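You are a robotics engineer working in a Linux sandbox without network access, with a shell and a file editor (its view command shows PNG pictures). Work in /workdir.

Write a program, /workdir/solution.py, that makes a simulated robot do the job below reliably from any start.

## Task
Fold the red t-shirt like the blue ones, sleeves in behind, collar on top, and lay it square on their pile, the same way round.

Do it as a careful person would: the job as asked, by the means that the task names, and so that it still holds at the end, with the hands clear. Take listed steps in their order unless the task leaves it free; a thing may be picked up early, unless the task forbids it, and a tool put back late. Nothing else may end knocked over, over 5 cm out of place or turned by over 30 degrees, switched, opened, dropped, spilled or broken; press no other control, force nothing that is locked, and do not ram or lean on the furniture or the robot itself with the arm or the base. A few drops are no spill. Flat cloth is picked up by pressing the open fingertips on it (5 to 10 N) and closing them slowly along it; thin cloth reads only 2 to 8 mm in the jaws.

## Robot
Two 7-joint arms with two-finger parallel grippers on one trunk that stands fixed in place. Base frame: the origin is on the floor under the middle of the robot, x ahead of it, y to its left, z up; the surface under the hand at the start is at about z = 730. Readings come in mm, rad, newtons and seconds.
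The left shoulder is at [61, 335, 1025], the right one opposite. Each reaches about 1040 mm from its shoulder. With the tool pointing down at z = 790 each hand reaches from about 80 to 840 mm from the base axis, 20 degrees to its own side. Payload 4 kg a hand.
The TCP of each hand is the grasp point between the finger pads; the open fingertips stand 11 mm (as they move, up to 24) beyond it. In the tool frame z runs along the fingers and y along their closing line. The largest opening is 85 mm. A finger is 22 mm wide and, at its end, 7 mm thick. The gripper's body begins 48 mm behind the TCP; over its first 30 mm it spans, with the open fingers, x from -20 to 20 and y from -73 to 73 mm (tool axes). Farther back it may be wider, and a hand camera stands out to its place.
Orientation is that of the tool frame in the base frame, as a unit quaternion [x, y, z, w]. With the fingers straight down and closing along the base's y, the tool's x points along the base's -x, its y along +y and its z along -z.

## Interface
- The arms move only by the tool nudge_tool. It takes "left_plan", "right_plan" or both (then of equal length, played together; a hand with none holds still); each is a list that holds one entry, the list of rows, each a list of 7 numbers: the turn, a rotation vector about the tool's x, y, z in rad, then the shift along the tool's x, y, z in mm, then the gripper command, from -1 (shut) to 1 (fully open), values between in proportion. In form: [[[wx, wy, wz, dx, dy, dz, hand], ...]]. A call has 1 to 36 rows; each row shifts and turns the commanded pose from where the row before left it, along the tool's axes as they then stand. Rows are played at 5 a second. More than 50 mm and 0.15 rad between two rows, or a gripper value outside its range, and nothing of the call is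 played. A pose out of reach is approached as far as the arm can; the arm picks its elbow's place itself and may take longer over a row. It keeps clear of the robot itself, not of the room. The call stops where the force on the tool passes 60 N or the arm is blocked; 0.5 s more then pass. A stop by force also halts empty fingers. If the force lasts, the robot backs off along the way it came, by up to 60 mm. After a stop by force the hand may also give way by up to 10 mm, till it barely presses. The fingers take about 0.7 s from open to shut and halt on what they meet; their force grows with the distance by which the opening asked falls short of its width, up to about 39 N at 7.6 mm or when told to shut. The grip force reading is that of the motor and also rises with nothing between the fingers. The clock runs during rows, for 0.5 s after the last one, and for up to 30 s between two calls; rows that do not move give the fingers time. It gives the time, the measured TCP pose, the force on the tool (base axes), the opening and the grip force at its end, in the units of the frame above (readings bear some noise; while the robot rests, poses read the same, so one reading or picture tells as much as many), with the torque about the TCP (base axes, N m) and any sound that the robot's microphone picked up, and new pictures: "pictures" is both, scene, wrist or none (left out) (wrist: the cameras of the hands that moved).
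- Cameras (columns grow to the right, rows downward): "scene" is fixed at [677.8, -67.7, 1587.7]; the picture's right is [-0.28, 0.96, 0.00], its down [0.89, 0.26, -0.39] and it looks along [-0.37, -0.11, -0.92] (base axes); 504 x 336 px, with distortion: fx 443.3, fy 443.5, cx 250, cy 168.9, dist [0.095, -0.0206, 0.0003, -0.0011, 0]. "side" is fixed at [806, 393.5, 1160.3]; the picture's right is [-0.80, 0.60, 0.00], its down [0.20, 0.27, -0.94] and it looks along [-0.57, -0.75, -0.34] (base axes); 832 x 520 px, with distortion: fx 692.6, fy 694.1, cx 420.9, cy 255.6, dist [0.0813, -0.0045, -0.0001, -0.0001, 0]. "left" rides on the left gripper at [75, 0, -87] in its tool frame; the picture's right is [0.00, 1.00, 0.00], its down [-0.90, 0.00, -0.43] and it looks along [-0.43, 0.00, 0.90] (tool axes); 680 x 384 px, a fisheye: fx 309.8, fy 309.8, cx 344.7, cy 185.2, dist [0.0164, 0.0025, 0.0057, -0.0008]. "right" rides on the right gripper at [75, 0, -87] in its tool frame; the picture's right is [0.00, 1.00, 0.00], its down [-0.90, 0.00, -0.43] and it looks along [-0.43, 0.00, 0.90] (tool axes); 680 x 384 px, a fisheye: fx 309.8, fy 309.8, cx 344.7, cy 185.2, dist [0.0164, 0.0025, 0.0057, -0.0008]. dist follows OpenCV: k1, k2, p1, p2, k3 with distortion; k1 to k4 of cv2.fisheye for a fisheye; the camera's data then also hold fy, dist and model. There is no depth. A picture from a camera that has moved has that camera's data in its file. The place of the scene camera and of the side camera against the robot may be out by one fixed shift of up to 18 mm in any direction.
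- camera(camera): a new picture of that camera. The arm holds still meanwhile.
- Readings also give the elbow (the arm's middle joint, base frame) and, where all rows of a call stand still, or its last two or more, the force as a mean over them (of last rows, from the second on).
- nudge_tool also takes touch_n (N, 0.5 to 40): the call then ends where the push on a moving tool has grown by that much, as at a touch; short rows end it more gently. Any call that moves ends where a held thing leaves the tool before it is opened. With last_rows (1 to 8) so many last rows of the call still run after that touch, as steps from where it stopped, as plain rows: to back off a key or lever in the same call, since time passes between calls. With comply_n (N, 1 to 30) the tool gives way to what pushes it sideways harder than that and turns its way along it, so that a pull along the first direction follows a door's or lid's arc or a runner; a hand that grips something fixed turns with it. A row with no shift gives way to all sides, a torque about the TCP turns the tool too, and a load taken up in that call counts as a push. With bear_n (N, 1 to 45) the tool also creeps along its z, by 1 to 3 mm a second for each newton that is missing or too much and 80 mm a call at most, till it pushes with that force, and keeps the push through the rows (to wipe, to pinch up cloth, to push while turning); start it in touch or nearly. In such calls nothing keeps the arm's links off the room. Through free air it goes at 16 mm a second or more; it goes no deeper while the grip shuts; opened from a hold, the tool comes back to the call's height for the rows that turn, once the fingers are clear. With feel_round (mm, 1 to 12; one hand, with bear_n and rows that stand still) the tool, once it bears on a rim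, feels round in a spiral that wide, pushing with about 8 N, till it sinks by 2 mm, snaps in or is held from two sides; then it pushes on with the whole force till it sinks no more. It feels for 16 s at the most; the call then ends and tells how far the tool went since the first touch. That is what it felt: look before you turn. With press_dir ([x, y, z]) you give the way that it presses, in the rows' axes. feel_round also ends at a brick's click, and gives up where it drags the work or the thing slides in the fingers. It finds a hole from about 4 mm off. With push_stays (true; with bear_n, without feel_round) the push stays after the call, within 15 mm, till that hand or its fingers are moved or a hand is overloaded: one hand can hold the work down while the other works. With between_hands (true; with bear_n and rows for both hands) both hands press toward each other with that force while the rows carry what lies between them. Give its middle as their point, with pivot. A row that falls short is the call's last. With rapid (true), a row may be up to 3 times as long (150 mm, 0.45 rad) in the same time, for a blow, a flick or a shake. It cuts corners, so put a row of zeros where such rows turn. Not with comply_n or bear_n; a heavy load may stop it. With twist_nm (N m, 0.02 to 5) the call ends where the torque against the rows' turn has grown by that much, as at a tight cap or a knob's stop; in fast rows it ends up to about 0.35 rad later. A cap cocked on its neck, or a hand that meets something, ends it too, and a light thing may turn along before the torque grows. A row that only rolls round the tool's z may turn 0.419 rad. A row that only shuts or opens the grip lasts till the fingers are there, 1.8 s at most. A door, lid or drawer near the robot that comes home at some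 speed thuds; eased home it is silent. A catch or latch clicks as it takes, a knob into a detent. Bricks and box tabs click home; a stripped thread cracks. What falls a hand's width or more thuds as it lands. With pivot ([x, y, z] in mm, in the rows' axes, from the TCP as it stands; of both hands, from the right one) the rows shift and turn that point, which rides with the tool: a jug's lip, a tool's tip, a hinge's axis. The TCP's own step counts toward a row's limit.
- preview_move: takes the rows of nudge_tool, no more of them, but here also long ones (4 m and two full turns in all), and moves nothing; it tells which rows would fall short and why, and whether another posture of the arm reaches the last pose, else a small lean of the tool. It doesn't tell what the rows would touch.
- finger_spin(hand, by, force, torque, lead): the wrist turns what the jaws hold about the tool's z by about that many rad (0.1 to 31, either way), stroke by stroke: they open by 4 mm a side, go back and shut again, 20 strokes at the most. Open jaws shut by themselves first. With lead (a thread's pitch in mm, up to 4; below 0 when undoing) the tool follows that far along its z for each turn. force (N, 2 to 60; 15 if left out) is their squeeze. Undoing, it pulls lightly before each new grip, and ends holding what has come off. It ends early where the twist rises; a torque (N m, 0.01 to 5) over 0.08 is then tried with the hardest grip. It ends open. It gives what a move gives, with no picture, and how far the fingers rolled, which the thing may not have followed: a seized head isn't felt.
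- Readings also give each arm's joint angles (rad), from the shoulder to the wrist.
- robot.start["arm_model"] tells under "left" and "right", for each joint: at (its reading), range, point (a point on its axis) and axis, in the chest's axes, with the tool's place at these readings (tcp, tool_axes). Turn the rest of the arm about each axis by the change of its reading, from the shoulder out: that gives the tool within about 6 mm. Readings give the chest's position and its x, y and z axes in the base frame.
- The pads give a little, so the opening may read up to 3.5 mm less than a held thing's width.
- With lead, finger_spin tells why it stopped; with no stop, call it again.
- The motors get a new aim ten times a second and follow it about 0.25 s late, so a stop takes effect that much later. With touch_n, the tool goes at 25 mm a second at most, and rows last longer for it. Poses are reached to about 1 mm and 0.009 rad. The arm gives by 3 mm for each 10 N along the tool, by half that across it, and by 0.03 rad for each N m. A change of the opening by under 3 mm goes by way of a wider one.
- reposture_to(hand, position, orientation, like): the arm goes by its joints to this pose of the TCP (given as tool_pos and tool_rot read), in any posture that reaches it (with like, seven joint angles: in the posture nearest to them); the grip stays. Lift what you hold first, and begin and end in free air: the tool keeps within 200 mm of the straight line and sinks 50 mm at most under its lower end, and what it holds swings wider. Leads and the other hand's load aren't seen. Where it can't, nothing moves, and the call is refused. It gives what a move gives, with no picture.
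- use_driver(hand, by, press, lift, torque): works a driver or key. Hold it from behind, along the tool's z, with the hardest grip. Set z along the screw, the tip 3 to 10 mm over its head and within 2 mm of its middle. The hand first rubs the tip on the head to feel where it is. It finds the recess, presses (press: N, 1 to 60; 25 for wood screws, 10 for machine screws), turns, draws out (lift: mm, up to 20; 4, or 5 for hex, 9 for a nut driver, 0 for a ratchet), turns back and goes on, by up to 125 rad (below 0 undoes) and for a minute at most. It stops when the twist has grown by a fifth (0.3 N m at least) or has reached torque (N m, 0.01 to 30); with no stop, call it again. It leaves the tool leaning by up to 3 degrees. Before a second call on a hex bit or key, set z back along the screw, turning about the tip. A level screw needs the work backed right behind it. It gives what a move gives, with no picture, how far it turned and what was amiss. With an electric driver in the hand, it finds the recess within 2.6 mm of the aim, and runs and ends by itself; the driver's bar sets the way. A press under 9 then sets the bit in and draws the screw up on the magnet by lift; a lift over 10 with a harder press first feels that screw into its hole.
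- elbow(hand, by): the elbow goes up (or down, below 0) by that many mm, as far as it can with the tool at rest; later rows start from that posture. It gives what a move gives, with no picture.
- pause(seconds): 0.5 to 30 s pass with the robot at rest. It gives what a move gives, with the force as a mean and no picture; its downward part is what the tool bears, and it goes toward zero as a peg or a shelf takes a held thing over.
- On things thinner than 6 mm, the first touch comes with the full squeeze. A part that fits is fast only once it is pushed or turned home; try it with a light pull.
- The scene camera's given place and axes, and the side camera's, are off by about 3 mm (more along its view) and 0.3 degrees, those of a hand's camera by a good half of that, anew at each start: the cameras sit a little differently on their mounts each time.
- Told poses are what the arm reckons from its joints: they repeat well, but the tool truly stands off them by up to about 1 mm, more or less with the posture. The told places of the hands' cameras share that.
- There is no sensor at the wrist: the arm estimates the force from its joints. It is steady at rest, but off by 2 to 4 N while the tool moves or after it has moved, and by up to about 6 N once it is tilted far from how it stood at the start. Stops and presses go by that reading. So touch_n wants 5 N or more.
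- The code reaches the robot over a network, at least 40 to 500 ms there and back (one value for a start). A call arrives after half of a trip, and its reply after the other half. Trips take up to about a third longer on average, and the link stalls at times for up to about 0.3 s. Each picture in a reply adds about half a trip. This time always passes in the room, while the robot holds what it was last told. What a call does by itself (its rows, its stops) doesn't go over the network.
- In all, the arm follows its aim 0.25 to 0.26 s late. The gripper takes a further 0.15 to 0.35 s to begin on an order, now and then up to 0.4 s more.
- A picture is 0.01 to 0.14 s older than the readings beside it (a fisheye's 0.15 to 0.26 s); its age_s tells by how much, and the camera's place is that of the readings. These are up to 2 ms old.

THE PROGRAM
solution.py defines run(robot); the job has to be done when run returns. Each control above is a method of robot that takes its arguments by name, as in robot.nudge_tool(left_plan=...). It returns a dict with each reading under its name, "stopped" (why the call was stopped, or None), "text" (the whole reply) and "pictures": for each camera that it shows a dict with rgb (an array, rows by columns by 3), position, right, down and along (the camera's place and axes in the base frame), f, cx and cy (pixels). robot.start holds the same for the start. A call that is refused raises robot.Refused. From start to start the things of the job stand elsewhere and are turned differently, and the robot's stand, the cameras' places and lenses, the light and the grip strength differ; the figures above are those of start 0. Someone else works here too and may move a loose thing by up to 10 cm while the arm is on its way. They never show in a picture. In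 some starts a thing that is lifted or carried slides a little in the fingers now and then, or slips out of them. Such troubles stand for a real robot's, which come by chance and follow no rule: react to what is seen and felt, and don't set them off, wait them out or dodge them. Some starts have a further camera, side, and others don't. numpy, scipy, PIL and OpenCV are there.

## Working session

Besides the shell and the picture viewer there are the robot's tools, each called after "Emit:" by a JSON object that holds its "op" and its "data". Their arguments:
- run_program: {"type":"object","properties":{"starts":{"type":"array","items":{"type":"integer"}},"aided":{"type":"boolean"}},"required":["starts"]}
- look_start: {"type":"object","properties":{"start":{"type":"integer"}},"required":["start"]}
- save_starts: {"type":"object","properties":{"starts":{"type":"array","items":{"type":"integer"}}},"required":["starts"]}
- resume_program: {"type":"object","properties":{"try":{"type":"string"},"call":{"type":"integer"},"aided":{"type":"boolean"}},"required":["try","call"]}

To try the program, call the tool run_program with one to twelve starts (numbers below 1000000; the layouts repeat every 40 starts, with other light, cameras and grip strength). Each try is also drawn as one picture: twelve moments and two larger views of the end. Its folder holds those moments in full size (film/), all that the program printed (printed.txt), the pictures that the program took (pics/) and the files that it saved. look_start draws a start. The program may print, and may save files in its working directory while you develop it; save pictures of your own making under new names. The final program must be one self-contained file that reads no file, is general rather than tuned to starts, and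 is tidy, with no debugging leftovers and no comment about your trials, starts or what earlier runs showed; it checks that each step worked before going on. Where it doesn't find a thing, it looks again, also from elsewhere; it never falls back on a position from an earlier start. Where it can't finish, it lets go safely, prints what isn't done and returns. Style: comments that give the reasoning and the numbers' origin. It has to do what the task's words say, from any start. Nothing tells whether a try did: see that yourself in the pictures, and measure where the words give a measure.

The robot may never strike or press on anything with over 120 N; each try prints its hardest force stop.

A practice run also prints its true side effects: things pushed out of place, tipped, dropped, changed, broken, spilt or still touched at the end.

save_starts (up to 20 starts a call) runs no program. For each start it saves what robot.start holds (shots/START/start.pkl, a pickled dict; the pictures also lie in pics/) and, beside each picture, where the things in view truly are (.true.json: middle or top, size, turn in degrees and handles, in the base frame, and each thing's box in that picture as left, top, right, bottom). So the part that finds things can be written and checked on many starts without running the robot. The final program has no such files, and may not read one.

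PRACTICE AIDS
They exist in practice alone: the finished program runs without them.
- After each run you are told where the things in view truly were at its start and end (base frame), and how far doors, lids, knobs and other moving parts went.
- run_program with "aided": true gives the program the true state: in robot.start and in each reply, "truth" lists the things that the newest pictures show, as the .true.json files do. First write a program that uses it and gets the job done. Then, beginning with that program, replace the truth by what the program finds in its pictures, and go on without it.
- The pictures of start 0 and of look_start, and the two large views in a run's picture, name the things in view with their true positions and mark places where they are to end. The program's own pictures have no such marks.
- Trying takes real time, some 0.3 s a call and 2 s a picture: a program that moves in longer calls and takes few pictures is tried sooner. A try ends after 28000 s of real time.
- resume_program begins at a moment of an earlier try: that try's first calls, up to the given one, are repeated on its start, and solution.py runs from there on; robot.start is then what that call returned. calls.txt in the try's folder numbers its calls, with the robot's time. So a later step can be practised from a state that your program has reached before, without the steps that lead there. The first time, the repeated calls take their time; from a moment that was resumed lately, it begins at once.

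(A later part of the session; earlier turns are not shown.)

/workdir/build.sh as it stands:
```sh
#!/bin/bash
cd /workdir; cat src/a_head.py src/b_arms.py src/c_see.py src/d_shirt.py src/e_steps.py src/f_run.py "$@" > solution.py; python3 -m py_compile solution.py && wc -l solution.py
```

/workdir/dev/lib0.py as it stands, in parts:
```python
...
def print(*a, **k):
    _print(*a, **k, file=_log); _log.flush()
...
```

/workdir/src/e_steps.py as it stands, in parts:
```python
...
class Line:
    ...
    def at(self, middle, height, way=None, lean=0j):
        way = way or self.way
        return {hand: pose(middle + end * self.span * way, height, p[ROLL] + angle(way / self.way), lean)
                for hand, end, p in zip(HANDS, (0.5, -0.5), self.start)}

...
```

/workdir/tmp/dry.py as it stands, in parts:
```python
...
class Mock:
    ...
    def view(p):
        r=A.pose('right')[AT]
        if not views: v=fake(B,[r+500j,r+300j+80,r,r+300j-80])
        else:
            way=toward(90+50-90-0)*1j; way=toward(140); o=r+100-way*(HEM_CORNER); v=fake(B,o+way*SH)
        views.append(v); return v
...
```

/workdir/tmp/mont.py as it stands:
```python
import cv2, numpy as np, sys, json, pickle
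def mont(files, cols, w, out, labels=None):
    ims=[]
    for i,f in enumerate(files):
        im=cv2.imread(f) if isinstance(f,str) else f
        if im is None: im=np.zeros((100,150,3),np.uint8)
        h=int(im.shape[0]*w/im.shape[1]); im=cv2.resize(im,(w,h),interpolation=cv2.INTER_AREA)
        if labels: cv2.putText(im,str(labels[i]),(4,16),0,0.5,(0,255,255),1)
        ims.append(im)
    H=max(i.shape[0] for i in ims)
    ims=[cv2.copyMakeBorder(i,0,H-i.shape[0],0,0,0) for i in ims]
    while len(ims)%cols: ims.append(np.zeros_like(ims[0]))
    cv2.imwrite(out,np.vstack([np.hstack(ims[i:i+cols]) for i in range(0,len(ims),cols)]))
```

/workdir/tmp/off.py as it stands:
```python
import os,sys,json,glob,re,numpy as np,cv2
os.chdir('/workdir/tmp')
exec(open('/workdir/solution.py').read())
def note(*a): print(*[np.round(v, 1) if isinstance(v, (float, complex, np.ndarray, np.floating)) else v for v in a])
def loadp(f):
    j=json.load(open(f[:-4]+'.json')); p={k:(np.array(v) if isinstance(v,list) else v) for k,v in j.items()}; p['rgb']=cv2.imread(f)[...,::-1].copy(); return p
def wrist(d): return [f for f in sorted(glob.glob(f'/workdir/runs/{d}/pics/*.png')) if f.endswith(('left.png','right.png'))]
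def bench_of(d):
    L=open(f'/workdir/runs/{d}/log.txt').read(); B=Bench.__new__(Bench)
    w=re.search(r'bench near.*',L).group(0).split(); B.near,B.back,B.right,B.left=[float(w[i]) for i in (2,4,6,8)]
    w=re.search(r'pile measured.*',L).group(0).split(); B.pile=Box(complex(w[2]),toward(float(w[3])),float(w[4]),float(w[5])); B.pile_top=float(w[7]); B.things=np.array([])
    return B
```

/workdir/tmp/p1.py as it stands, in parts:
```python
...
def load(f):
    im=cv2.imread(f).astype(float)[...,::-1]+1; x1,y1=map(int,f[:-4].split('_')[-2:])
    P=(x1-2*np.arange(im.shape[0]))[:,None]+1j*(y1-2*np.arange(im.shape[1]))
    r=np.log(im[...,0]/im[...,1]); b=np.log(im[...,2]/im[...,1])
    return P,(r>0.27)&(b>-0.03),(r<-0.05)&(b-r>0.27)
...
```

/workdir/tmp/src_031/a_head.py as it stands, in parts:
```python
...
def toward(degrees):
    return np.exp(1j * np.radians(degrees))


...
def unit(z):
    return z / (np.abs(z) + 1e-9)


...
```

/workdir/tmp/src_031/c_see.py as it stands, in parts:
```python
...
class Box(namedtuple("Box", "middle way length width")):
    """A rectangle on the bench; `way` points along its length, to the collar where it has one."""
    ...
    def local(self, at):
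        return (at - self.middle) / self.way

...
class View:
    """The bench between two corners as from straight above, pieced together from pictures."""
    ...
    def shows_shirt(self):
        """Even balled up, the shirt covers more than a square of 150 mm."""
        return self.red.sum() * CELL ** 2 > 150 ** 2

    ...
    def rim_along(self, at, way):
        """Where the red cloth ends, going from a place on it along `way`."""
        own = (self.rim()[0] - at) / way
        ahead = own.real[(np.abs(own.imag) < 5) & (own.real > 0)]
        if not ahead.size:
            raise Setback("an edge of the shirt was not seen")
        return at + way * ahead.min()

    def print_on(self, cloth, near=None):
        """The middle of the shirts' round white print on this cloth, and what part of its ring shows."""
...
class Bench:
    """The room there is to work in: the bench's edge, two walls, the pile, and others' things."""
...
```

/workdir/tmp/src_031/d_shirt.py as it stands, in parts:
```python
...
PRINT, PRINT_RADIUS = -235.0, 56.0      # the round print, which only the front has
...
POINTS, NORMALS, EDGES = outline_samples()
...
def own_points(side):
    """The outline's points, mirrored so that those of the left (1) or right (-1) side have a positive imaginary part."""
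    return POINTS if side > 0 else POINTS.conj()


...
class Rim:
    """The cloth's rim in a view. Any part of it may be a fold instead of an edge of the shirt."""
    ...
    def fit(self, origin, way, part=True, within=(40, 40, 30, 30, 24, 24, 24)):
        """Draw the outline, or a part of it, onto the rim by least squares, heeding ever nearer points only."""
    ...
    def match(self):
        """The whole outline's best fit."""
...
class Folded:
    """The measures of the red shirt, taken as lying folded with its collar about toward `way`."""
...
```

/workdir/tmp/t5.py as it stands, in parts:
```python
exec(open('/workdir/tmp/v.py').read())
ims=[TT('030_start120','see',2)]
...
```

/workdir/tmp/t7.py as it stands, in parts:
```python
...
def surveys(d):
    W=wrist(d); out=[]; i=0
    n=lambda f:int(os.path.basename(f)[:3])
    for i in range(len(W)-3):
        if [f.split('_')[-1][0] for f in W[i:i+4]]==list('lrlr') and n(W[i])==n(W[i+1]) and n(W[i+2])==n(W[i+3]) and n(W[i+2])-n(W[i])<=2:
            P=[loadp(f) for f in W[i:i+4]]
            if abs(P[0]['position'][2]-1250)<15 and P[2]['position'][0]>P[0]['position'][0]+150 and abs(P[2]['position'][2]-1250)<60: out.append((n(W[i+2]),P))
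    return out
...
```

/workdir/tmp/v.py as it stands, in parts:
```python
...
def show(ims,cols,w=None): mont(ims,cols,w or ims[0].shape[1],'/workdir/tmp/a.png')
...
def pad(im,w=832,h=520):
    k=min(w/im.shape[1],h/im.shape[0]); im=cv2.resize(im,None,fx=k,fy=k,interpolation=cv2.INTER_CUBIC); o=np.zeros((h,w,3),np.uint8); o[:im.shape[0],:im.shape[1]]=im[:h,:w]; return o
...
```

View /workdir/tmp/a.png

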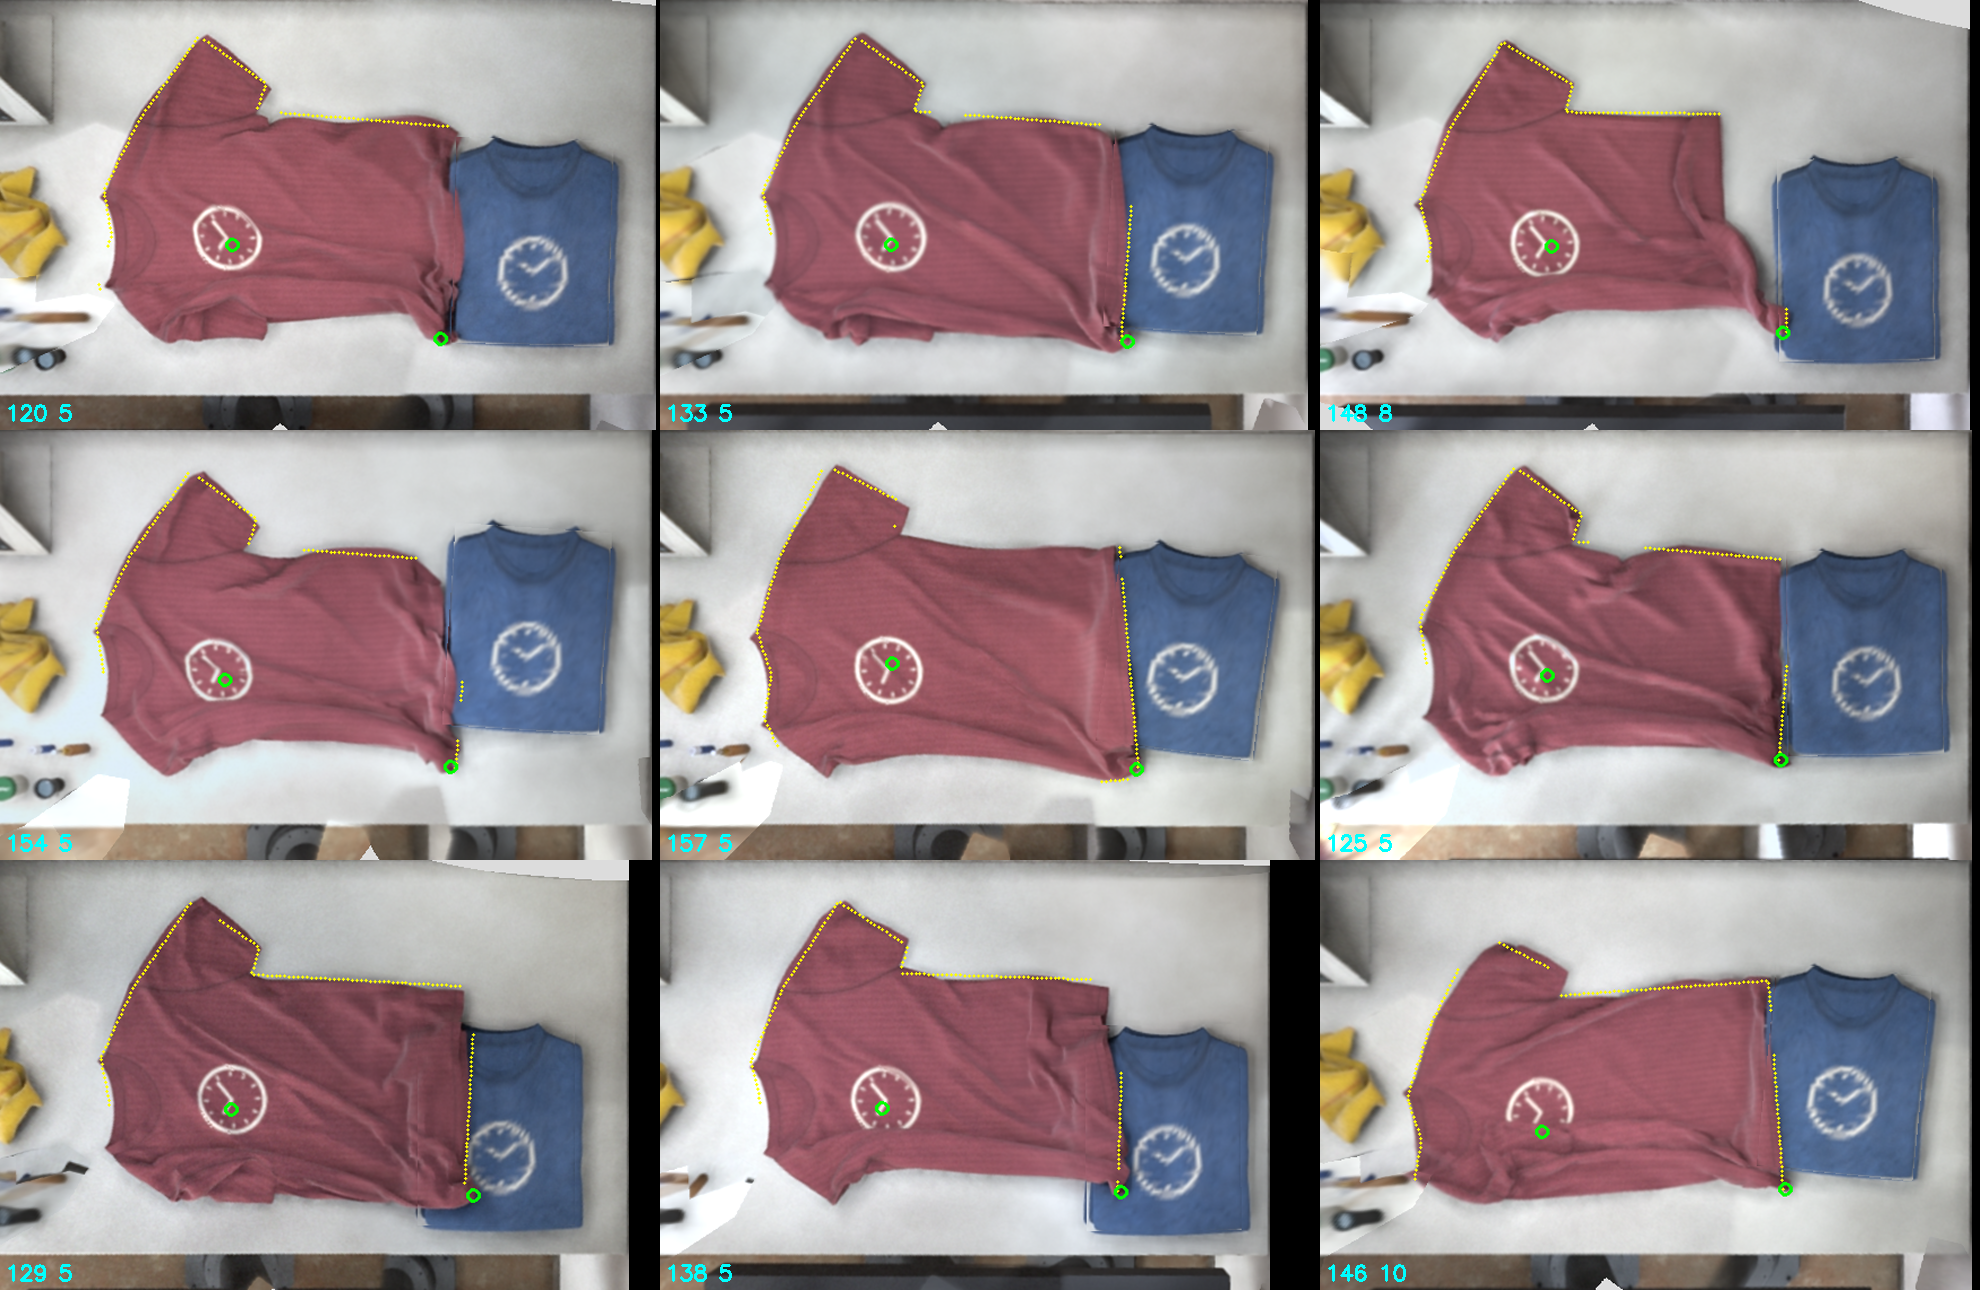

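```bash
cd /workdir; ./build.sh; python3 tmp/t7.py $(ls runs | grep -E '^(014|015|030)_') 2>&1 | head -120; grep -h -A8 "J pinch" runs/030_*/log.txt | grep -E "J pinch|TIGHT|strip at" | cut -c1-150
```

```text
1229 solution.py
014_start42 49 L 674 
   far   103  107  109  108  111  112  106   96   85   69   52 
   near  174  160  138  118  110  115  135  143  159  170  145 
   sum   277  267  247  226  222  227  240  239  244  239  197
014_start44 48 L 690 
   far   118  120  121  120  119  118  113  104   87   68   44 
   near  159  153  143  131  120  115  132  139  152  157  149 
   sum   277  274  263  251  239  234  245  242  240  225  193
015_start83 75 L 679 
   far   104  122  140  142  143  140  135  127  116  101   87 
   near  145  144  141  139  141  139  139  140  143  144  144 
   sum   249  266  281  281  284  280  274  267  258  245  231
015_start91 75 L 687 
   far   143  151  151  150  155  158  158  157  156  149  142 
   near  137  136  134  133  132  131  132  133  135  138  111 
   sum   280  287  284  283  287  289  290  290  290  287  253
015_start92 73 L 690 
   far   134  132  132  131  134  141  141  143  149  149  146 
   near  137  138  139  141  145  148  151  153  153  151  135 
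   sum   270  270  272  272  279  288  291  297  303  300  281
015_start93 77 L 684 
   far   127  144  142  140  140  139  136  123  111   95   76 
   near  133  141  139  137  137  134  134  137  141  139  139 
   sum   260  284  281  277  277  273  270  260  252  235  215
015_start96 73 L 674 
   far   141  147  154  157  161  159  155  138  142  132  119 
   near  137  136  135  132  132  132  134  135  135  136  121 
   sum   277  283  289  290  293  291  289  273  277  267  239
015_start98 77 L 679 
   far   133  132  133  133  136  143  146  143  145  151  147 
   near  142  142  142  142  143  141  144  144  145  143  126 
   sum   276  274  274  275  279  285  290  287  290  294  273
030_start125 77 L 669 
   far   109  135  150  162  166  161  156  152  142  143  143 
   near  124  131  133  132  133  130  126  122  115  112  116 
   sum   234  266  283  293  299  292  282  273  256  255  259
030_start129 76 L 690 
   far   139  145  146  147  150  159  159  158  158  161  141 
   near  124  125  124  122  122  123  122  121  121  120  121 
   sum   263  270  270  269  272  282  280  279  279  281  262
030_start138 76 L 685 
   far   124  131  136  136  138  143  141  139  141  141  137 
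   near  128  127  127  126  120  123  124  126  127  128  124 
   sum   252  258  263  262  258  266  265  265  268  270  261
030_start146 129 L 690 
   far   146  159  171  172  174  179  181  177  166  165  174 
   near  107  113  116  117  117  112  118  115  110   95   95 
   sum   253  272  287  290  291  291  298  291  276  260  269
J pinch (664.1+434j) (622.1-127.6j) u -614.0 off pile 32.2
strip at (310-320j) 45.0 cost 17.2
   TIGHT 582.6 24.4
   TIGHT 590.6 18.4
J pinch (650.3+249.1j) (616.9-325.7j) u -622.9 off pile -42.8
strip at (290-260j) 30.0 cost 65.7
   TIGHT 595.5 0.5
   TIGHT 603.5 4.8
J pinch (597.4+334.1j) (578.8-181.9j) u -563.2 off pile 23.9
strip at (290-270j) 35.0 cost 51.8
   TIGHT 534.9 -2.6
   TIGHT 542.9 3.2
J pinch (590.5+319.9j) (637.3-247.4j) u -619.9 off pile 28.6
strip at (300-310j) 45.0 cost 38.2
   TIGHT 588.4 7.1
   TIGHT 596.4 14.1
```

```bash
cd /workdir; for s in 125 129 138 146; do echo == $s; awk '/STEP fold_lengthwise/{f=1} f{print} /SEE box/{if(f)exit}' runs/030_start$s/log.txt | grep -v truth | cut -c1-170; done
```

```text
== 125
STEP fold_lengthwise
J pinch (664.1+434j) (622.1-127.6j) u -614.0 off pile 32.2
  #38 nudge t=143.5 real=2148 L(663,436,17) r85 l0 o35.2 F1 sw26 R(621,-127,15) r85 l0 o35.2 F2 sw59 ey-269
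  #39 nudge t=147.9 real=2228 L(665,436,5) r85 l1 o7.2 F8 sw27 R(623,-126,4) r85 l0 o2.0 F7 sw59 ey-268
strip at (310-320j) 45.0 cost 17.2
  #40 nudge t=152.5 real=2306 L(811,332,509) r45 l42 o3.2 F4 sw4 R(405,-74,511) r45 l12 o2.0 F2 sw20 ey-304
  #41 nudge t=154.2 real=2325 L(814,335,509) r45 l42 o3.2 F4 sw4 R(403,-77,511) r45 l12 o2.0 F3 sw19 ey-306
   TIGHT 582.6 24.4
  #42 nudge t=156.0 real=2343 L(817,338,509) r45 l42 o3.2 F4 sw3 R(400,-80,510) r45 l12 o2.0 F2 sw18 ey-308
   TIGHT 590.6 18.4
  #43 nudge t=157.7 real=2361 L(820,341,510) r45 l42 o3.2 F4 sw4 R(397,-83,511) r45 l12 o2.0 F2 sw17 ey-310
   TIGHT 598.6 17.0
  #44 nudge t=159.6 real=2381 L(822,343,509) r44 l42 o3.2 F4 sw3 R(394,-86,511) r45 l12 o2.0 F1 sw16 ey-312
   TIGHT 606.6 25.8
  #45 nudge t=161.4 real=2400 L(825,347,509) r45 l42 o3.2 F4 sw3 R(391,-89,511) r45 l12 o2.0 F3 sw15 ey-314
   TIGHT 614.6 26.1
  #46 nudge t=163.2 real=2416 L(828,350,509) r45 l42 o3.2 F4 sw3 R(389,-91,511) r45 l12 o2.0 F2 sw15 ey-316
   TIGHT 622.6 17.7
  #47 nudge t=164.9 real=2430 L(831,352,509) r44 l44 o3.2 F5 sw3 R(386,-94,511) r45 l12 o2.0 F4 sw14 ey-318
   TIGHT 630.6 34.6
  #48 nudge t=166.8 real=2445 L(834,355,509) r45 l44 o3.2 F6 sw2 R(383,-97,511) r45 l12 o2.0 F2 sw13 ey-320
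   TIGHT 638.6 37.8
  #49 nudge t=168.5 real=2459 L(836,358,509) r45 l44 o3.2 F8 sw3 R(380,-100,511) r44 l11 o2.0 F5 sw12 ey-320
   TIGHT 646.6 60.4
  #50 nudge t=175.3 real=2544 L(877,322,11) r45 l18 o3.2 F7 sw6 R(420,-139,48) r45 l0 o2.0 F4 sw60 ey-274
  #51 nudge t=178.7 real=2584 L(877,323,137) r45 l22 o32.0 F2 sw6 R(419,-141,177) r45 l0 o32.0 F2 sw54 ey-309
  #52 nudge t=182.6 real=2587 L(383,212,392) r-21 l19 o84.8 F1 sw21 R(419,-141,177) r45 l0 o32.0 F1 sw55 ey-309
  #53 repos t=185.3 real=2589 L(384,212,392) r-21 l19 o84.8 F2 sw20 R(389,-302,393) r6 l19 o32.0 F2 sw12 ey-332
  #54 nudge t=187.4 real=2594 L(383,215,393) r-21 l19 o84.8 F3 sw19 R(390,-302,392) r6 l19 o85.2 F3 sw13 ey-332
  #55 nudge t=190.8 real=2599 L(711,209,393) r-11 l19 o84.8 F3 sw13 R(699,-299,393) r3 l19 o85.2 F1 sw9 ey-331
pile (554.8-298.8j) 1.2 direct
SEE box (590.3+198j) 47.7 669.4 300.0 sticks [14.3  5.4  2.5] print off (2.9-16.1j) 99.6
== 129
STEP fold_lengthwise
J pinch (650.3+249.1j) (616.9-325.7j) u -622.9 off pile -42.8
  #38 nudge t=130.8 real=1920 L(651,250,14) r87 l0 o35.3 F2 sw36 R(618,-326,45) r87 l0 o35.3 F1 sw72 ey-401
  #39 nudge t=134.4 real=2014 L(654,249,4) r87 l1 o4.3 F9 sw37 R(619,-326,44) r87 l0 o4.7 F8 sw72 ey-401
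strip at (290-260j) 30.0 cost 65.7
  #40 nudge t=139.6 real=2151 L(820,136,510) r30 l46 o3.6 F3 sw6 R(312,-158,513) r30 l10 o2.5 F2 sw26 ey-335
  #41 nudge t=141.0 real=2168 L(824,138,510) r30 l46 o3.6 F3 sw6 R(308,-160,513) r30 l10 o2.5 F2 sw29 ey-335
   TIGHT 595.5 0.5
  #42 nudge t=142.5 real=2184 L(827,140,510) r30 l46 o3.6 F3 sw5 R(305,-162,512) r30 l10 o2.5 F1 sw31 ey-335
   TIGHT 603.5 4.8
  #43 nudge t=143.9 real=2200 L(831,142,510) r31 l46 o3.6 F3 sw5 R(301,-164,513) r30 l10 o2.5 F1 sw34 ey-335
   TIGHT 611.5 7.2
  #44 nudge t=145.4 real=2215 L(834,145,510) r30 l46 o3.6 F3 sw5 R(298,-166,512) r30 l10 o2.5 F1 sw39 ey-334
   TIGHT 619.5 4.4
  #45 nudge t=146.8 real=2233 L(838,146,510) r30 l47 o3.6 F4 sw5 R(295,-169,513) r31 l10 o2.5 F1 sw39 ey-334
   TIGHT 627.5 10.3
  #46 nudge t=148.3 real=2249 L(840,148,511) r31 l48 o3.6 F3 sw6 R(291,-170,513) r31 l10 o2.5 F2 sw42 ey-334
   TIGHT 635.5 17.2
  #47 nudge t=149.8 real=2266 L(844,150,510) r31 l48 o3.6 F3 sw4 R(287,-172,512) r30 l10 o2.5 F3 sw48 ey-334
   TIGHT 643.5 22.1
  #48 nudge t=151.2 real=2283 L(847,151,510) r30 l48 o3.6 F4 sw3 R(285,-174,513) r30 l10 o2.5 F4 sw49 ey-333
   TIGHT 651.5 33.4
  #49 nudge t=157.7 real=2375 L(879,101,12) r30 l24 o3.6 F5 sw5 R(312,-224,46) r30 l0 o2.5 F5 sw104 ey-356
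  #50 nudge t=159.8 real=2403 L(880,103,137) r30 l28 o31.7 F3 sw7 R(312,-224,175) r30 l0 o32.4 F1 sw77 ey-387
  #51 nudge t=163.8 real=2411 L(386,121,392) r-34 l19 o85.3 F2 sw7 R(311,-224,175) r30 l0 o32.4 F1 sw78 ey-388
  #52 repos t=167.4 real=2415 L(386,121,392) r-34 l19 o85.3 F2 sw7 R(316,-392,392) r-12 l19 o32.4 F1 sw11 ey-288
  #53 nudge t=169.9 real=2420 L(383,121,393) r-34 l19 o85.3 F2 sw8 R(314,-391,393) r-13 l19 o85.3 F1 sw15 ey-287
  #54 nudge t=172.7 real=2424 L(711,115,393) r-19 l20 o85.3 F2 sw8 R(625,-395,392) r-6 l19 o85.3 F1 sw13 ey-363
pile (474.6-404.9j) 0.0 direct
SEE box (544.7+45.8j) 31.6 690.5 290.6 sticks [12.   3.5  6.5] print off (-1.2-19.9j) 100.0
== 138
STEP fold_lengthwise
J pinch (597.4+334.1j) (578.8-181.9j) u -563.2 off pile 23.9
  #38 nudge t=129.4 real=1912 L(597,334,15) r88 l0 o34.7 F1 sw33 R(580,-181,15) r88 l0 o34.7 F2 sw69 ey-309
  #39 nudge t=133.1 real=2015 L(598,334,4) r88 l0 o6.7 F8 sw32 R(582,-181,5) r88 l0 o2.9 F8 sw68 ey-306
strip at (290-270j) 35.0 cost 51.8
  #40 nudge t=138.3 real=2157 L(765,213,507) r35 l36 o3.5 F2 sw5 R(335,-91,510) r35 l10 o2.4 F1 sw9 ey-329
  #41 nudge t=139.7 real=2206 L(769,216,507) r35 l36 o3.5 F2 sw5 R(332,-93,510) r35 l10 o2.4 F0 sw7 ey-330
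   TIGHT 534.9 -2.6
  #42 nudge t=141.2 real=2251 L(772,218,508) r35 l36 o3.5 F2 sw5 R(328,-95,509) r34 l10 o2.4 F1 sw6 ey-332
   TIGHT 542.9 3.2
  #43 nudge t=142.6 real=2298 L(775,219,507) r35 l36 o3.5 F2 sw4 R(325,-98,510) r35 l10 o2.4 F2 sw4 ey-334
   TIGHT 550.9 7.6
  #44 nudge t=144.0 real=2341 L(779,223,507) r35 l38 o3.5 F2 sw5 R(322,-100,509) r35 l10 o2.4 F1 sw3 ey-335
   TIGHT 558.9 6.1
  #45 nudge t=145.5 real=2388 L(782,224,507) r35 l38 o3.5 F3 sw5 R(319,-102,510) r35 l10 o2.4 F2 sw1 ey-336
   TIGHT 566.9 15.8
  #46 nudge t=146.9 real=2428 L(785,227,507) r35 l38 o3.5 F3 sw5 R(315,-105,509) r35 l10 o2.4 F2 sw2 ey-338
   TIGHT 574.9 22.8
  #47 nudge t=148.3 real=2461 L(788,229,508) r35 l38 o3.5 F3 sw4 R(312,-106,510) r35 l10 o2.4 F2 sw3 ey-338
   TIGHT 582.9 22.9
  #48 nudge t=149.8 real=2498 L(791,231,507) r35 l38 o3.5 F4 sw3 R(310,-109,510) r35 l10 o2.4 F4 sw6 ey-340
   TIGHT 590.9 38.5
  #49 nudge t=156.2 real=2663 L(826,189,10) r35 l12 o3.5 F4 sw7 R(338,-148,10) r34 l0 o2.4 F5 sw66 ey-256
  #50 nudge t=158.7 real=2706 L(826,192,138) r35 l16 o31.7 F2 sw7 R(336,-150,138) r35 l0 o32.3 F3 sw71 ey-326
  #51 nudge t=162.2 real=2750 L(335,174,391) r-30 l19 o85.1 F1 sw29 R(336,-149,138) r35 l0 o32.3 F2 sw71 ey-326
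  #52 repos t=165.3 real=2787 L(336,174,391) r-30 l19 o85.1 F0 sw29 R(258,-343,393) r-2 l19 o32.3 F3 sw30 ey-298
  #53 nudge t=167.1 real=2812 L(336,173,393) r-31 l19 o85.1 F1 sw28 R(259,-343,392) r-2 l19 o85.1 F3 sw23 ey-300
  #54 nudge t=169.8 real=2848 L(662,166,394) r-16 l19 o85.1 F1 sw10 R(568,-344,393) r-1 l19 o85.1 F2 sw9 ey-345
pile (418.8-348.2j) -0.0 direct
SEE box (502.6+105.5j) 33.4 684.8 273.0 sticks [ 4.   4.  15.4] print off (-5.5-6.9j) 100.0
== 146
STEP fold_lengthwise
J pinch (590.5+319.9j) (637.3-247.4j) u -619.9 off pile 28.6
  #85 nudge t=266.0 real=3320 L(591,319,15) r94 l0 o34.7 F5 sw10 R(637,-248,16) r94 l0 o34.7 F2 sw91 ey-372
  #86 nudge t=269.8 real=3382 L(594,319,4) r94 l1 o3.7 F8 sw10 R(638,-247,5) r94 l0 o3.7 F8 sw91 ey-371
strip at (300-310j) 45.0 cost 38.2
  #87 nudge t=275.0 real=3460 L(800,197,510) r45 l41 o3.7 F5 sw16 R(389,-212,515) r45 l10 o3.1 F2 sw4 ey-337
  #88 nudge t=276.4 real=3472 L(803,200,510) r45 l42 o3.7 F4 sw16 R(386,-215,515) r45 l10 o3.1 F2 sw1 ey-336
   TIGHT 588.4 7.1
  #89 nudge t=277.7 real=3482 L(806,203,510) r45 l42 o3.7 F3 sw16 R(383,-218,514) r45 l10 o3.1 F2 sw1 ey-336
   TIGHT 596.4 14.1
  #90 nudge t=279.1 real=3494 L(808,205,510) r45 l42 o3.7 F4 sw16 R(380,-220,515) r45 l10 o3.1 F3 sw3 ey-335
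   TIGHT 604.4 27.2
  #91 nudge t=280.5 real=3507 L(811,208,510) r45 l42 o3.7 F3 sw16 R(378,-224,514) r45 l10 o3.1 F4 sw5 ey-334
   TIGHT 612.4 21.2
  #92 nudge t=281.9 real=3519 L(814,210,510) r45 l42 o3.7 F5 sw15 R(375,-226,514) r44 l10 o3.1 F5 sw6 ey-334
   TIGHT 620.4 41.4
  #93 nudge t=288.2 real=3590 L(856,173,10) r45 l18 o3.7 F2 sw14 R(414,-269,48) r45 l0 o2.8 F3 sw101 ey-393
  #94 nudge t=289.8 real=3605 L(857,174,138) r45 l22 o32.5 F4 sw19 R(413,-269,179) r45 l0 o31.6 F2 sw87 ey-398
  #95 nudge t=292.9 real=3611 L(386,110,392) r-35 l19 o84.9 F4 sw17 R(413,-269,178) r45 l0 o31.6 F2 sw87 ey-398
  #96 repos t=295.2 real=3613 L(387,110,392) r-35 l19 o84.9 F3 sw16 R(410,-404,393) r-11 l19 o31.6 F3 sw17 ey-306
  #97 nudge t=296.9 real=3617 L(387,110,392) r-35 l19 o84.9 F2 sw17 R(411,-402,392) r-11 l19 o85.2 F2 sw16 ey-307
  #98 nudge t=299.6 real=3622 L(713,104,392) r-19 l20 o84.9 F4 sw36 R(719,-407,393) r-6 l19 o85.2 F1 sw23 ey-386
pile (575.1-409.8j) -6.1 direct
SEE box (557+45.9j) 45.4 689.7 298.4 sticks [8.3 4.7 4.1] print off (-9.4-31.5j) 100.0
```

```bash
cd /workdir; cat > tmp/t8.py <<'E'
import sys; sys.argv=sys.argv[:1]
__name__='x'
exec(open('/workdir/tmp/t7.py').read())
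import pickle
out=[]
for d in sorted(os.listdir('/workdir/runs')):
    if not d.startswith(('014','015','030')): continue
    try: B=bench_of(d)
    except Exception as e: print(d,e); continue
    for n,P in surveys(d):
        v=B.view(P)
        if not v.shows_shirt(): continue
        out.append((d,n,[p for p in [None]],B))
        pickle.dump((dict(v.__dict__),dict(B.__dict__,pile=tuple(B.pile))),open(f'/workdir/tmp/sv_{d}_{n:03d}.pkl','wb'))
print(len(out))
E
time python3 tmp/t8.py; du -ch tmp/sv_*.pkl | tail -1; df -h /workdir | tail -1; nproc
```

```text
188
2.2G	total
/dev/vda        252G  6.3G   75G   8% /
2
real	0m46.131s
user	0m45.070s
sys	0m2.642s
```

```bash
cd /workdir; cat >> tmp/off.py <<'E'
import pickle
def sv(f):
    a,b=pickle.load(open(f,'rb')); v=View.__new__(View); v.__dict__.update(a); B=Bench.__new__(Bench); B.__dict__.update(b); B.pile=Box(*b['pile']); return v,B
def svs(d): return sorted(glob.glob(f'/workdir/tmp/sv_{d}_*.pkl'))
E
cat > tmp/t9.py <<'E'
exec(open('/workdir/tmp/off.py').read())
note=lambda *a:0
for d in sorted(os.listdir('/workdir/runs')):
    if not d.startswith(('015','030')): continue
    L=open(f'/workdir/runs/{d}/log.txt').read().split('\n')
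    js=[i for i,l in enumerate(L) if l.startswith('STEP fold_lengthwise')]
    if not js: continue
    F=svs(d)
    for k,f in enumerate(F[:-1]):
        v,B=sv(f); v2,_=sv(F[k+1]); fo=Folded(v2,toward(45))
        if not(fo.box.length>600 and fo.box.width<340 and fo.print_shows>0.6): continue
        ln=[l for l in L[js[0]:] if l.startswith('  #')][0]
        Lp,Rp=[complex(int(a),int(b)) for a,b in re.findall(r'[LR]\((-?\d+),(-?\d+),',ln)]
        rim=Rim(v); m=rim.match(); mark,sh=v.print_on(v.red,near=m.at(PRINT)); w=unit(Lp-Rp)
        own=fo.box.local(v2.places[v2.red]); c=fo.print_off.imag
        near=[-(own.imag[abs(fo.box.length/2-own.real-u)<3]-c).min() for u in (110,235,560)]
        part=np.isin(EDGES,('neck','shoulder'))&(own_points(-1).imag>0)
        nm=rim.fit(m.origin,m.way,part,(40,30,22,16,16))
        loc=lambda m,p:-((p-m.origin)/m.way).imag
        e=v.rim_along(Rp+w*15,-1j*w)
        print(d,'near',np.round(near),'| line-print %.0f'%-((mark-Rp)/w).imag,'match: L %.0f R %.0f print %.0f'%(loc(m,Lp),loc(m,Rp),loc(m,mark)),'neckfit L %.0f'%loc(nm,Lp),'edge R %.0f'%(240-abs(e-Rp-w*15)), 'shows %.2f'%sh)
E
python3 tmp/t9.py
```

```text
015_start83 near [144. 140. 144.] | line-print -131 match: L 137 R 140 print 8 neckfit L 150 edge R 143 shows 0.94Traceback (most recent call last):
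  File "/workdir/tmp/t9.py", line 20, in <module>
    e=v.rim_along(Rp+w*15,-1j*w)
  File "<string>", line 431, in rim_along
Setback: an edge of the shirt was not seen
```

```bash
cd /workdir; python3 - <<'E'
s=open('tmp/t9.py').read()
s=s.replace("e=v.rim_along(Rp+w*15,-1j*w)","e=v.rim_along(Rp+w*50,-1j*w)").replace("abs(e-Rp-w*15)","abs(e-Rp-w*50)")
open('tmp/t9.py','w').write(s)
E
python3 tmp/t9.py
```

```text
015_start83 near [144. 140. 144.] | line-print -131 match: L 137 R 140 print 8 neckfit L 150 edge R 139 shows 0.94Traceback (most recent call last):
  File "/workdir/tmp/t9.py", line 20, in <module>
    e=v.rim_along(Rp+w*50,-1j*w)
  File "<string>", line 431, in rim_along
Setback: an edge of the shirt was not seen
```

```bash
cd /workdir; python3 - <<'E'
s=open('tmp/t9.py').read()
s=s.replace("e=v.rim_along(Rp+w*50,-1j*w)","""try: e=v.rim_along(Rp+w*50,-1j*w)
        except Setback: print(d,f,Lp,Rp,'noedge'); continue""")
open('tmp/t9.py','w').write(s)
E
python3 tmp/t9.py; grep -c "STEP fold_lengthwise" runs/015*/log.txt; awk '/STEP fold_lengthwise/{f=1} f{print; n++; if(n>3)exit}' runs/015_start91/log.txt | cut -c1-200
```

```text
015_start83 near [144. 140. 144.] | line-print -131 match: L 137 R 140 print 8 neckfit L 150 edge R 139 shows 0.94
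015_start91 /workdir/tmp/sv_015_start91_012.pkl (659+469j) (637-89j) noedge
015_start92 /workdir/tmp/sv_015_start92_012.pkl (654+470j) (630-99j) noedge
015_start93 near [141. 137. 141.] | line-print -125 match: L 138 R 153 print 18 neckfit L 146 edge R 148 shows 1.00
015_start96 near [136. 131. 135.] | line-print -133 match: L 141 R 147 print 10 neckfit L 148 edge R 135 shows 0.77
015_start98 near [142. 141. 145.] | line-print -132 match: L 141 R 148 print 11 neckfit L 147 edge R 142 shows 0.90
030_start125 near [131. 131. 113.] | line-print -126 match: L 134 R 140 print 11 neckfit L 137 edge R 139 shows 1.00
030_start129 near [125. 120. 121.] | line-print -119 match: L 138 R 136 print 19 neckfit L 138 edge R 148 shows 1.00
030_start138 near [127. 126. 128.] | line-print -119 match: L 134 R 135 print 16 neckfit L 138 edge R 134 shows 0.87
030_start146 near [113. 117. 103.] | line-print -108 match: L 138 R 144 print 32 neckfit L 136 edge R 139 shows 0.60
runs/015_start101/log.txt:0
runs/015_start102/log.txt:0
runs/015_start81/log.txt:0
runs/015_start83/log.txt:1
runs/015_start85/log.txt:0
runs/015_start89/log.txt:0
runs/015_start91/log.txt:1
runs/015_start92/log.txt:1
runs/015_start93/log.txt:1
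runs/015_start95/log.txt:1
runs/015_start96/log.txt:1
runs/015_start98/log.txt:1
STEP fold_lengthwise
J pinch (657.2+468.3j) (635.6-90.3j) u -614.4 off pile 29.2
  #36 nudge t=119.3 real=1109 L(659,469,15) r87 l0 o34.9 F3 sw27 R(637,-89,15) r87 l0 o35.7 F0 sw39
  #37 nudge t=123.0 real=1153 L(661,469,4) r87 l0 o6.1 F8 sw26 R(639,-89,4) r87 l1 o6.1 F8 sw38
```

```bash
cd /workdir; cat > tmp/t10.py <<'E'
exec(open('/workdir/tmp/off.py').read())
note=lambda *a:0
ims=[]
for d in sorted(os.listdir('/workdir/runs')):
    if not d.startswith(('015','030')): continue
    F=svs(d)
    for f in F:
        v,B=sv(f); fo=Folded(v,toward(45))
        if not(fo.box.length>600 and fo.box.width<340 and fo.print_shows>0.6): continue
        u,w=np.mgrid[370:-370:-1.5,200:-200:-1.5]; at=fo.box.at(u+1j*(w+fo.print_off.imag)); hi=v.places[0,0]
        im=cv2.remap(np.clip(v.colour[...,::-1]*220,0,255).astype(np.uint8),((hi.imag-at.imag)/2).astype(np.float32),((hi.real-at.real)/2).astype(np.float32),cv2.INTER_CUBIC)
        for y in (0,78,-78): cv2.line(im,(int((200-y)/1.5),0),(int((200-y)/1.5),60 if y else 200),(0,255,255),1)
        cv2.putText(im,d[2:3]+d[9:],(3,485),0,0.6,(255,0,0),2); ims.append(im)
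while len(ims)%6: ims.append(ims[0]*0)
cv2.imwrite('/workdir/tmp/a.png',np.vstack([np.hstack(ims[i:i+6]) for i in range(0,len(ims),6)]))
E
python3 tmp/t10.py
```

```text
(no output)
```

View /workdir/tmp/a.png

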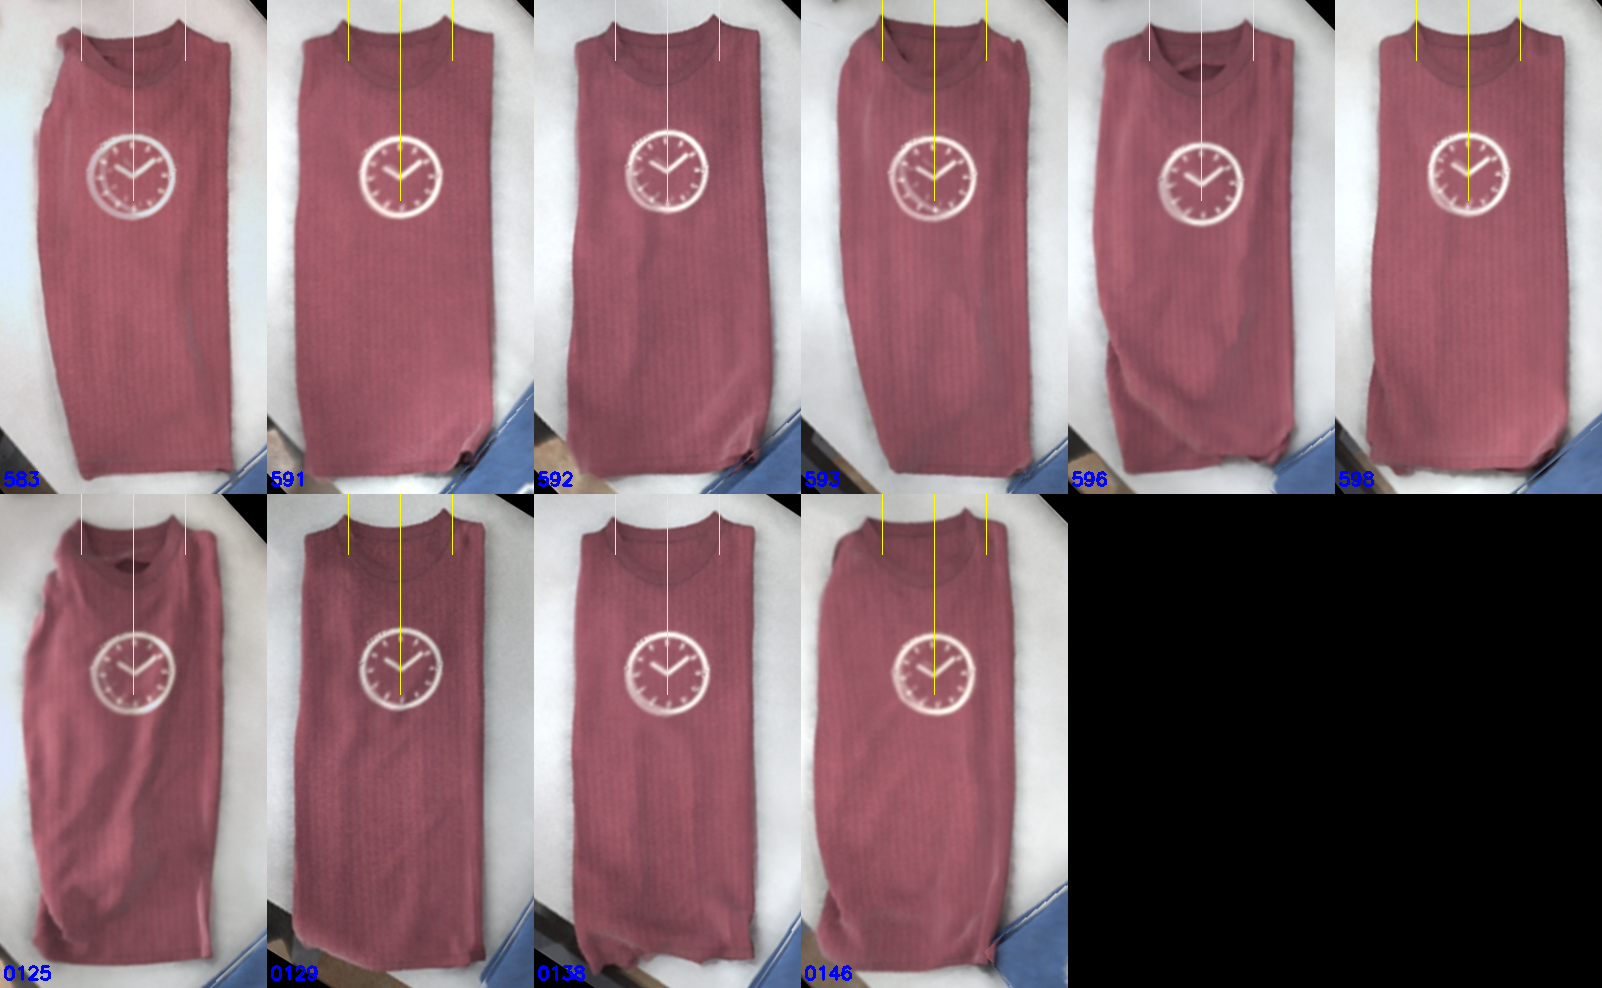

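```bash
cd /workdir; cat > tmp/q1.py <<'E'
exec(open('/workdir/tmp/v.py').read())
L=[(120,6),(148,9),(154,6),(157,6),(127,7),(127,8),(127,9),(146,9),(133,8),(133,11),(154,9),(157,9)]
ims=[]
for s,k in L:
    f=glob.glob(f'/workdir/runs/030_start{s}/top_{k:02d}*')[0]; im=cv2.imread(f); im=pad(im,580,380); cv2.putText(im,f'{s} {k}',(5,370),0,0.7,(255,255,0),2); ims.append(im)
show(ims,3,580)
E
python3 tmp/q1.py; grep -h "MATCH" runs/030_start{120,148,154,157,127,146,133}/log.txt | cut -c1-260 | awk '$3>70'
```

```text
MATCH score 115.0 way 85.3 side -1 corner 0 shoulder (-71.2+200.2j) front 89.7 {'hem': 33, 'side': 92, 'armpit': 100, 'cuff': 100, 'sleeve': 100, 'shoulder': 100, 'neck': 100}
MATCH score 99.4 way 26.7 side -1 corner 0 shoulder (-71.2+200.2j) front 0.0 {'hem': 0, 'side': 26, 'armpit': 0, 'cuff': 100, 'sleeve': 100, 'shoulder': 100, 'neck': 80}
MATCH score 84.2 way 3.1 side -1 corner 100 shoulder None front 0.0 {'hem': 100, 'side': 100, 'armpit': 100, 'cuff': 44, 'sleeve': 0, 'shoulder': 0, 'neck': 0}
MATCH score 112.1 way 89.4 side -1 corner 0 shoulder (-71.2+200.2j) front 100.0 {'hem': 0, 'side': 72, 'armpit': 100, 'cuff': 100, 'sleeve': 100, 'shoulder': 100, 'neck': 100}
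MATCH score 106.6 way 89.7 side -1 corner 0 shoulder (-71.2+200.2j) front 0.0 {'hem': 0, 'side': 72, 'armpit': 100, 'cuff': 100, 'sleeve': 100, 'shoulder': 100, 'neck': 100}
MATCH score 109.0 way 85.6 side -1 corner 0 shoulder (-71.2+200.2j) front 90.8 {'hem': 26, 'side': 82, 'armpit': 100, 'cuff': 100, 'sleeve': 100, 'shoulder': 100, 'neck': 100}
MATCH score 74.8 way 94.3 side -1 corner 0 shoulder (-71.2+200.2j) front 0.0 {'hem': 0, 'side': 84, 'armpit': 50, 'cuff': 66, 'sleeve': 56, 'shoulder': 100, 'neck': 100}
MATCH score 120.2 way 94.9 side -1 corner 0 shoulder (-71.2+200.2j) front 100.0 {'hem': 80, 'side': 16, 'armpit': 100, 'cuff': 100, 'sleeve': 100, 'shoulder': 100, 'neck': 100}
MATCH score 83.9 way 96.0 side -1 corner 100 shoulder (-69+195.7j) front 0.0 {'hem': 73, 'side': 90, 'armpit': 0, 'cuff': 66, 'sleeve': 39, 'shoulder': 100, 'neck': 100}
MATCH score 86.4 way -47.9 side -1 corner 0 shoulder (-71.2+200.2j) front 0.0 {'hem': 73, 'side': 62, 'armpit': 100, 'cuff': 100, 'sleeve': 100, 'shoulder': 100, 'neck': 10}
MATCH score 122.0 way 91.2 side -1 corner 100 shoulder (-71.2+200.2j) front 0.0 {'hem': 46, 'side': 98, 'armpit': 100, 'cuff': 100, 'sleeve': 100, 'shoulder': 100, 'neck': 100}
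MATCH score 93.4 way 95.5 side -1 corner 100 shoulder (-71.2+200.2j) front 19.5 {'hem': 0, 'side': 90, 'armpit': 100, 'cuff': 100, 'sleeve': 100, 'shoulder': 100, 'neck': 100}
MATCH score 82.0 way -128.2 side -1 corner 0 shoulder (-56.8+165.4j) front 0.0 {'hem': 0, 'side': 10, 'armpit': 0, 'cuff': 100, 'sleeve': 56, 'shoulder': 100, 'neck': 100}
MATCH score 95.5 way 90.7 side -1 corner 0 shoulder (-71.2+200.2j) front 0.0 {'hem': 0, 'side': 68, 'armpit': 100, 'cuff': 88, 'sleeve': 86, 'shoulder': 100, 'neck': 100}
MATCH score 107.3 way 94.0 side -1 corner 100 shoulder (-71.2+200.2j) front 60.0 {'hem': 100, 'side': 98, 'armpit': 50, 'cuff': 83, 'sleeve': 86, 'shoulder': 100, 'neck': 100}
MATCH score 120.9 way 85.7 side -1 corner 0 shoulder (-71.2+200.2j) front 100.0 {'hem': 70, 'side': 90, 'armpit': 100, 'cuff': 100, 'sleeve': 100, 'shoulder': 100, 'neck': 100}
MATCH score 78.1 way 159.0 side 1 corner 0 shoulder (-71.2+200.2j) front 0.0 {'hem': 0, 'side': 28, 'armpit': 66, 'cuff': 100, 'sleeve': 95, 'shoulder': 100, 'neck': 50}
MATCH score 124.7 way 77.5 side -1 corner 0 shoulder (-71.2+200.2j) front 59.0 {'hem': 96, 'side': 82, 'armpit': 100, 'cuff': 100, 'sleeve': 100, 'shoulder': 100, 'neck': 100}
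```

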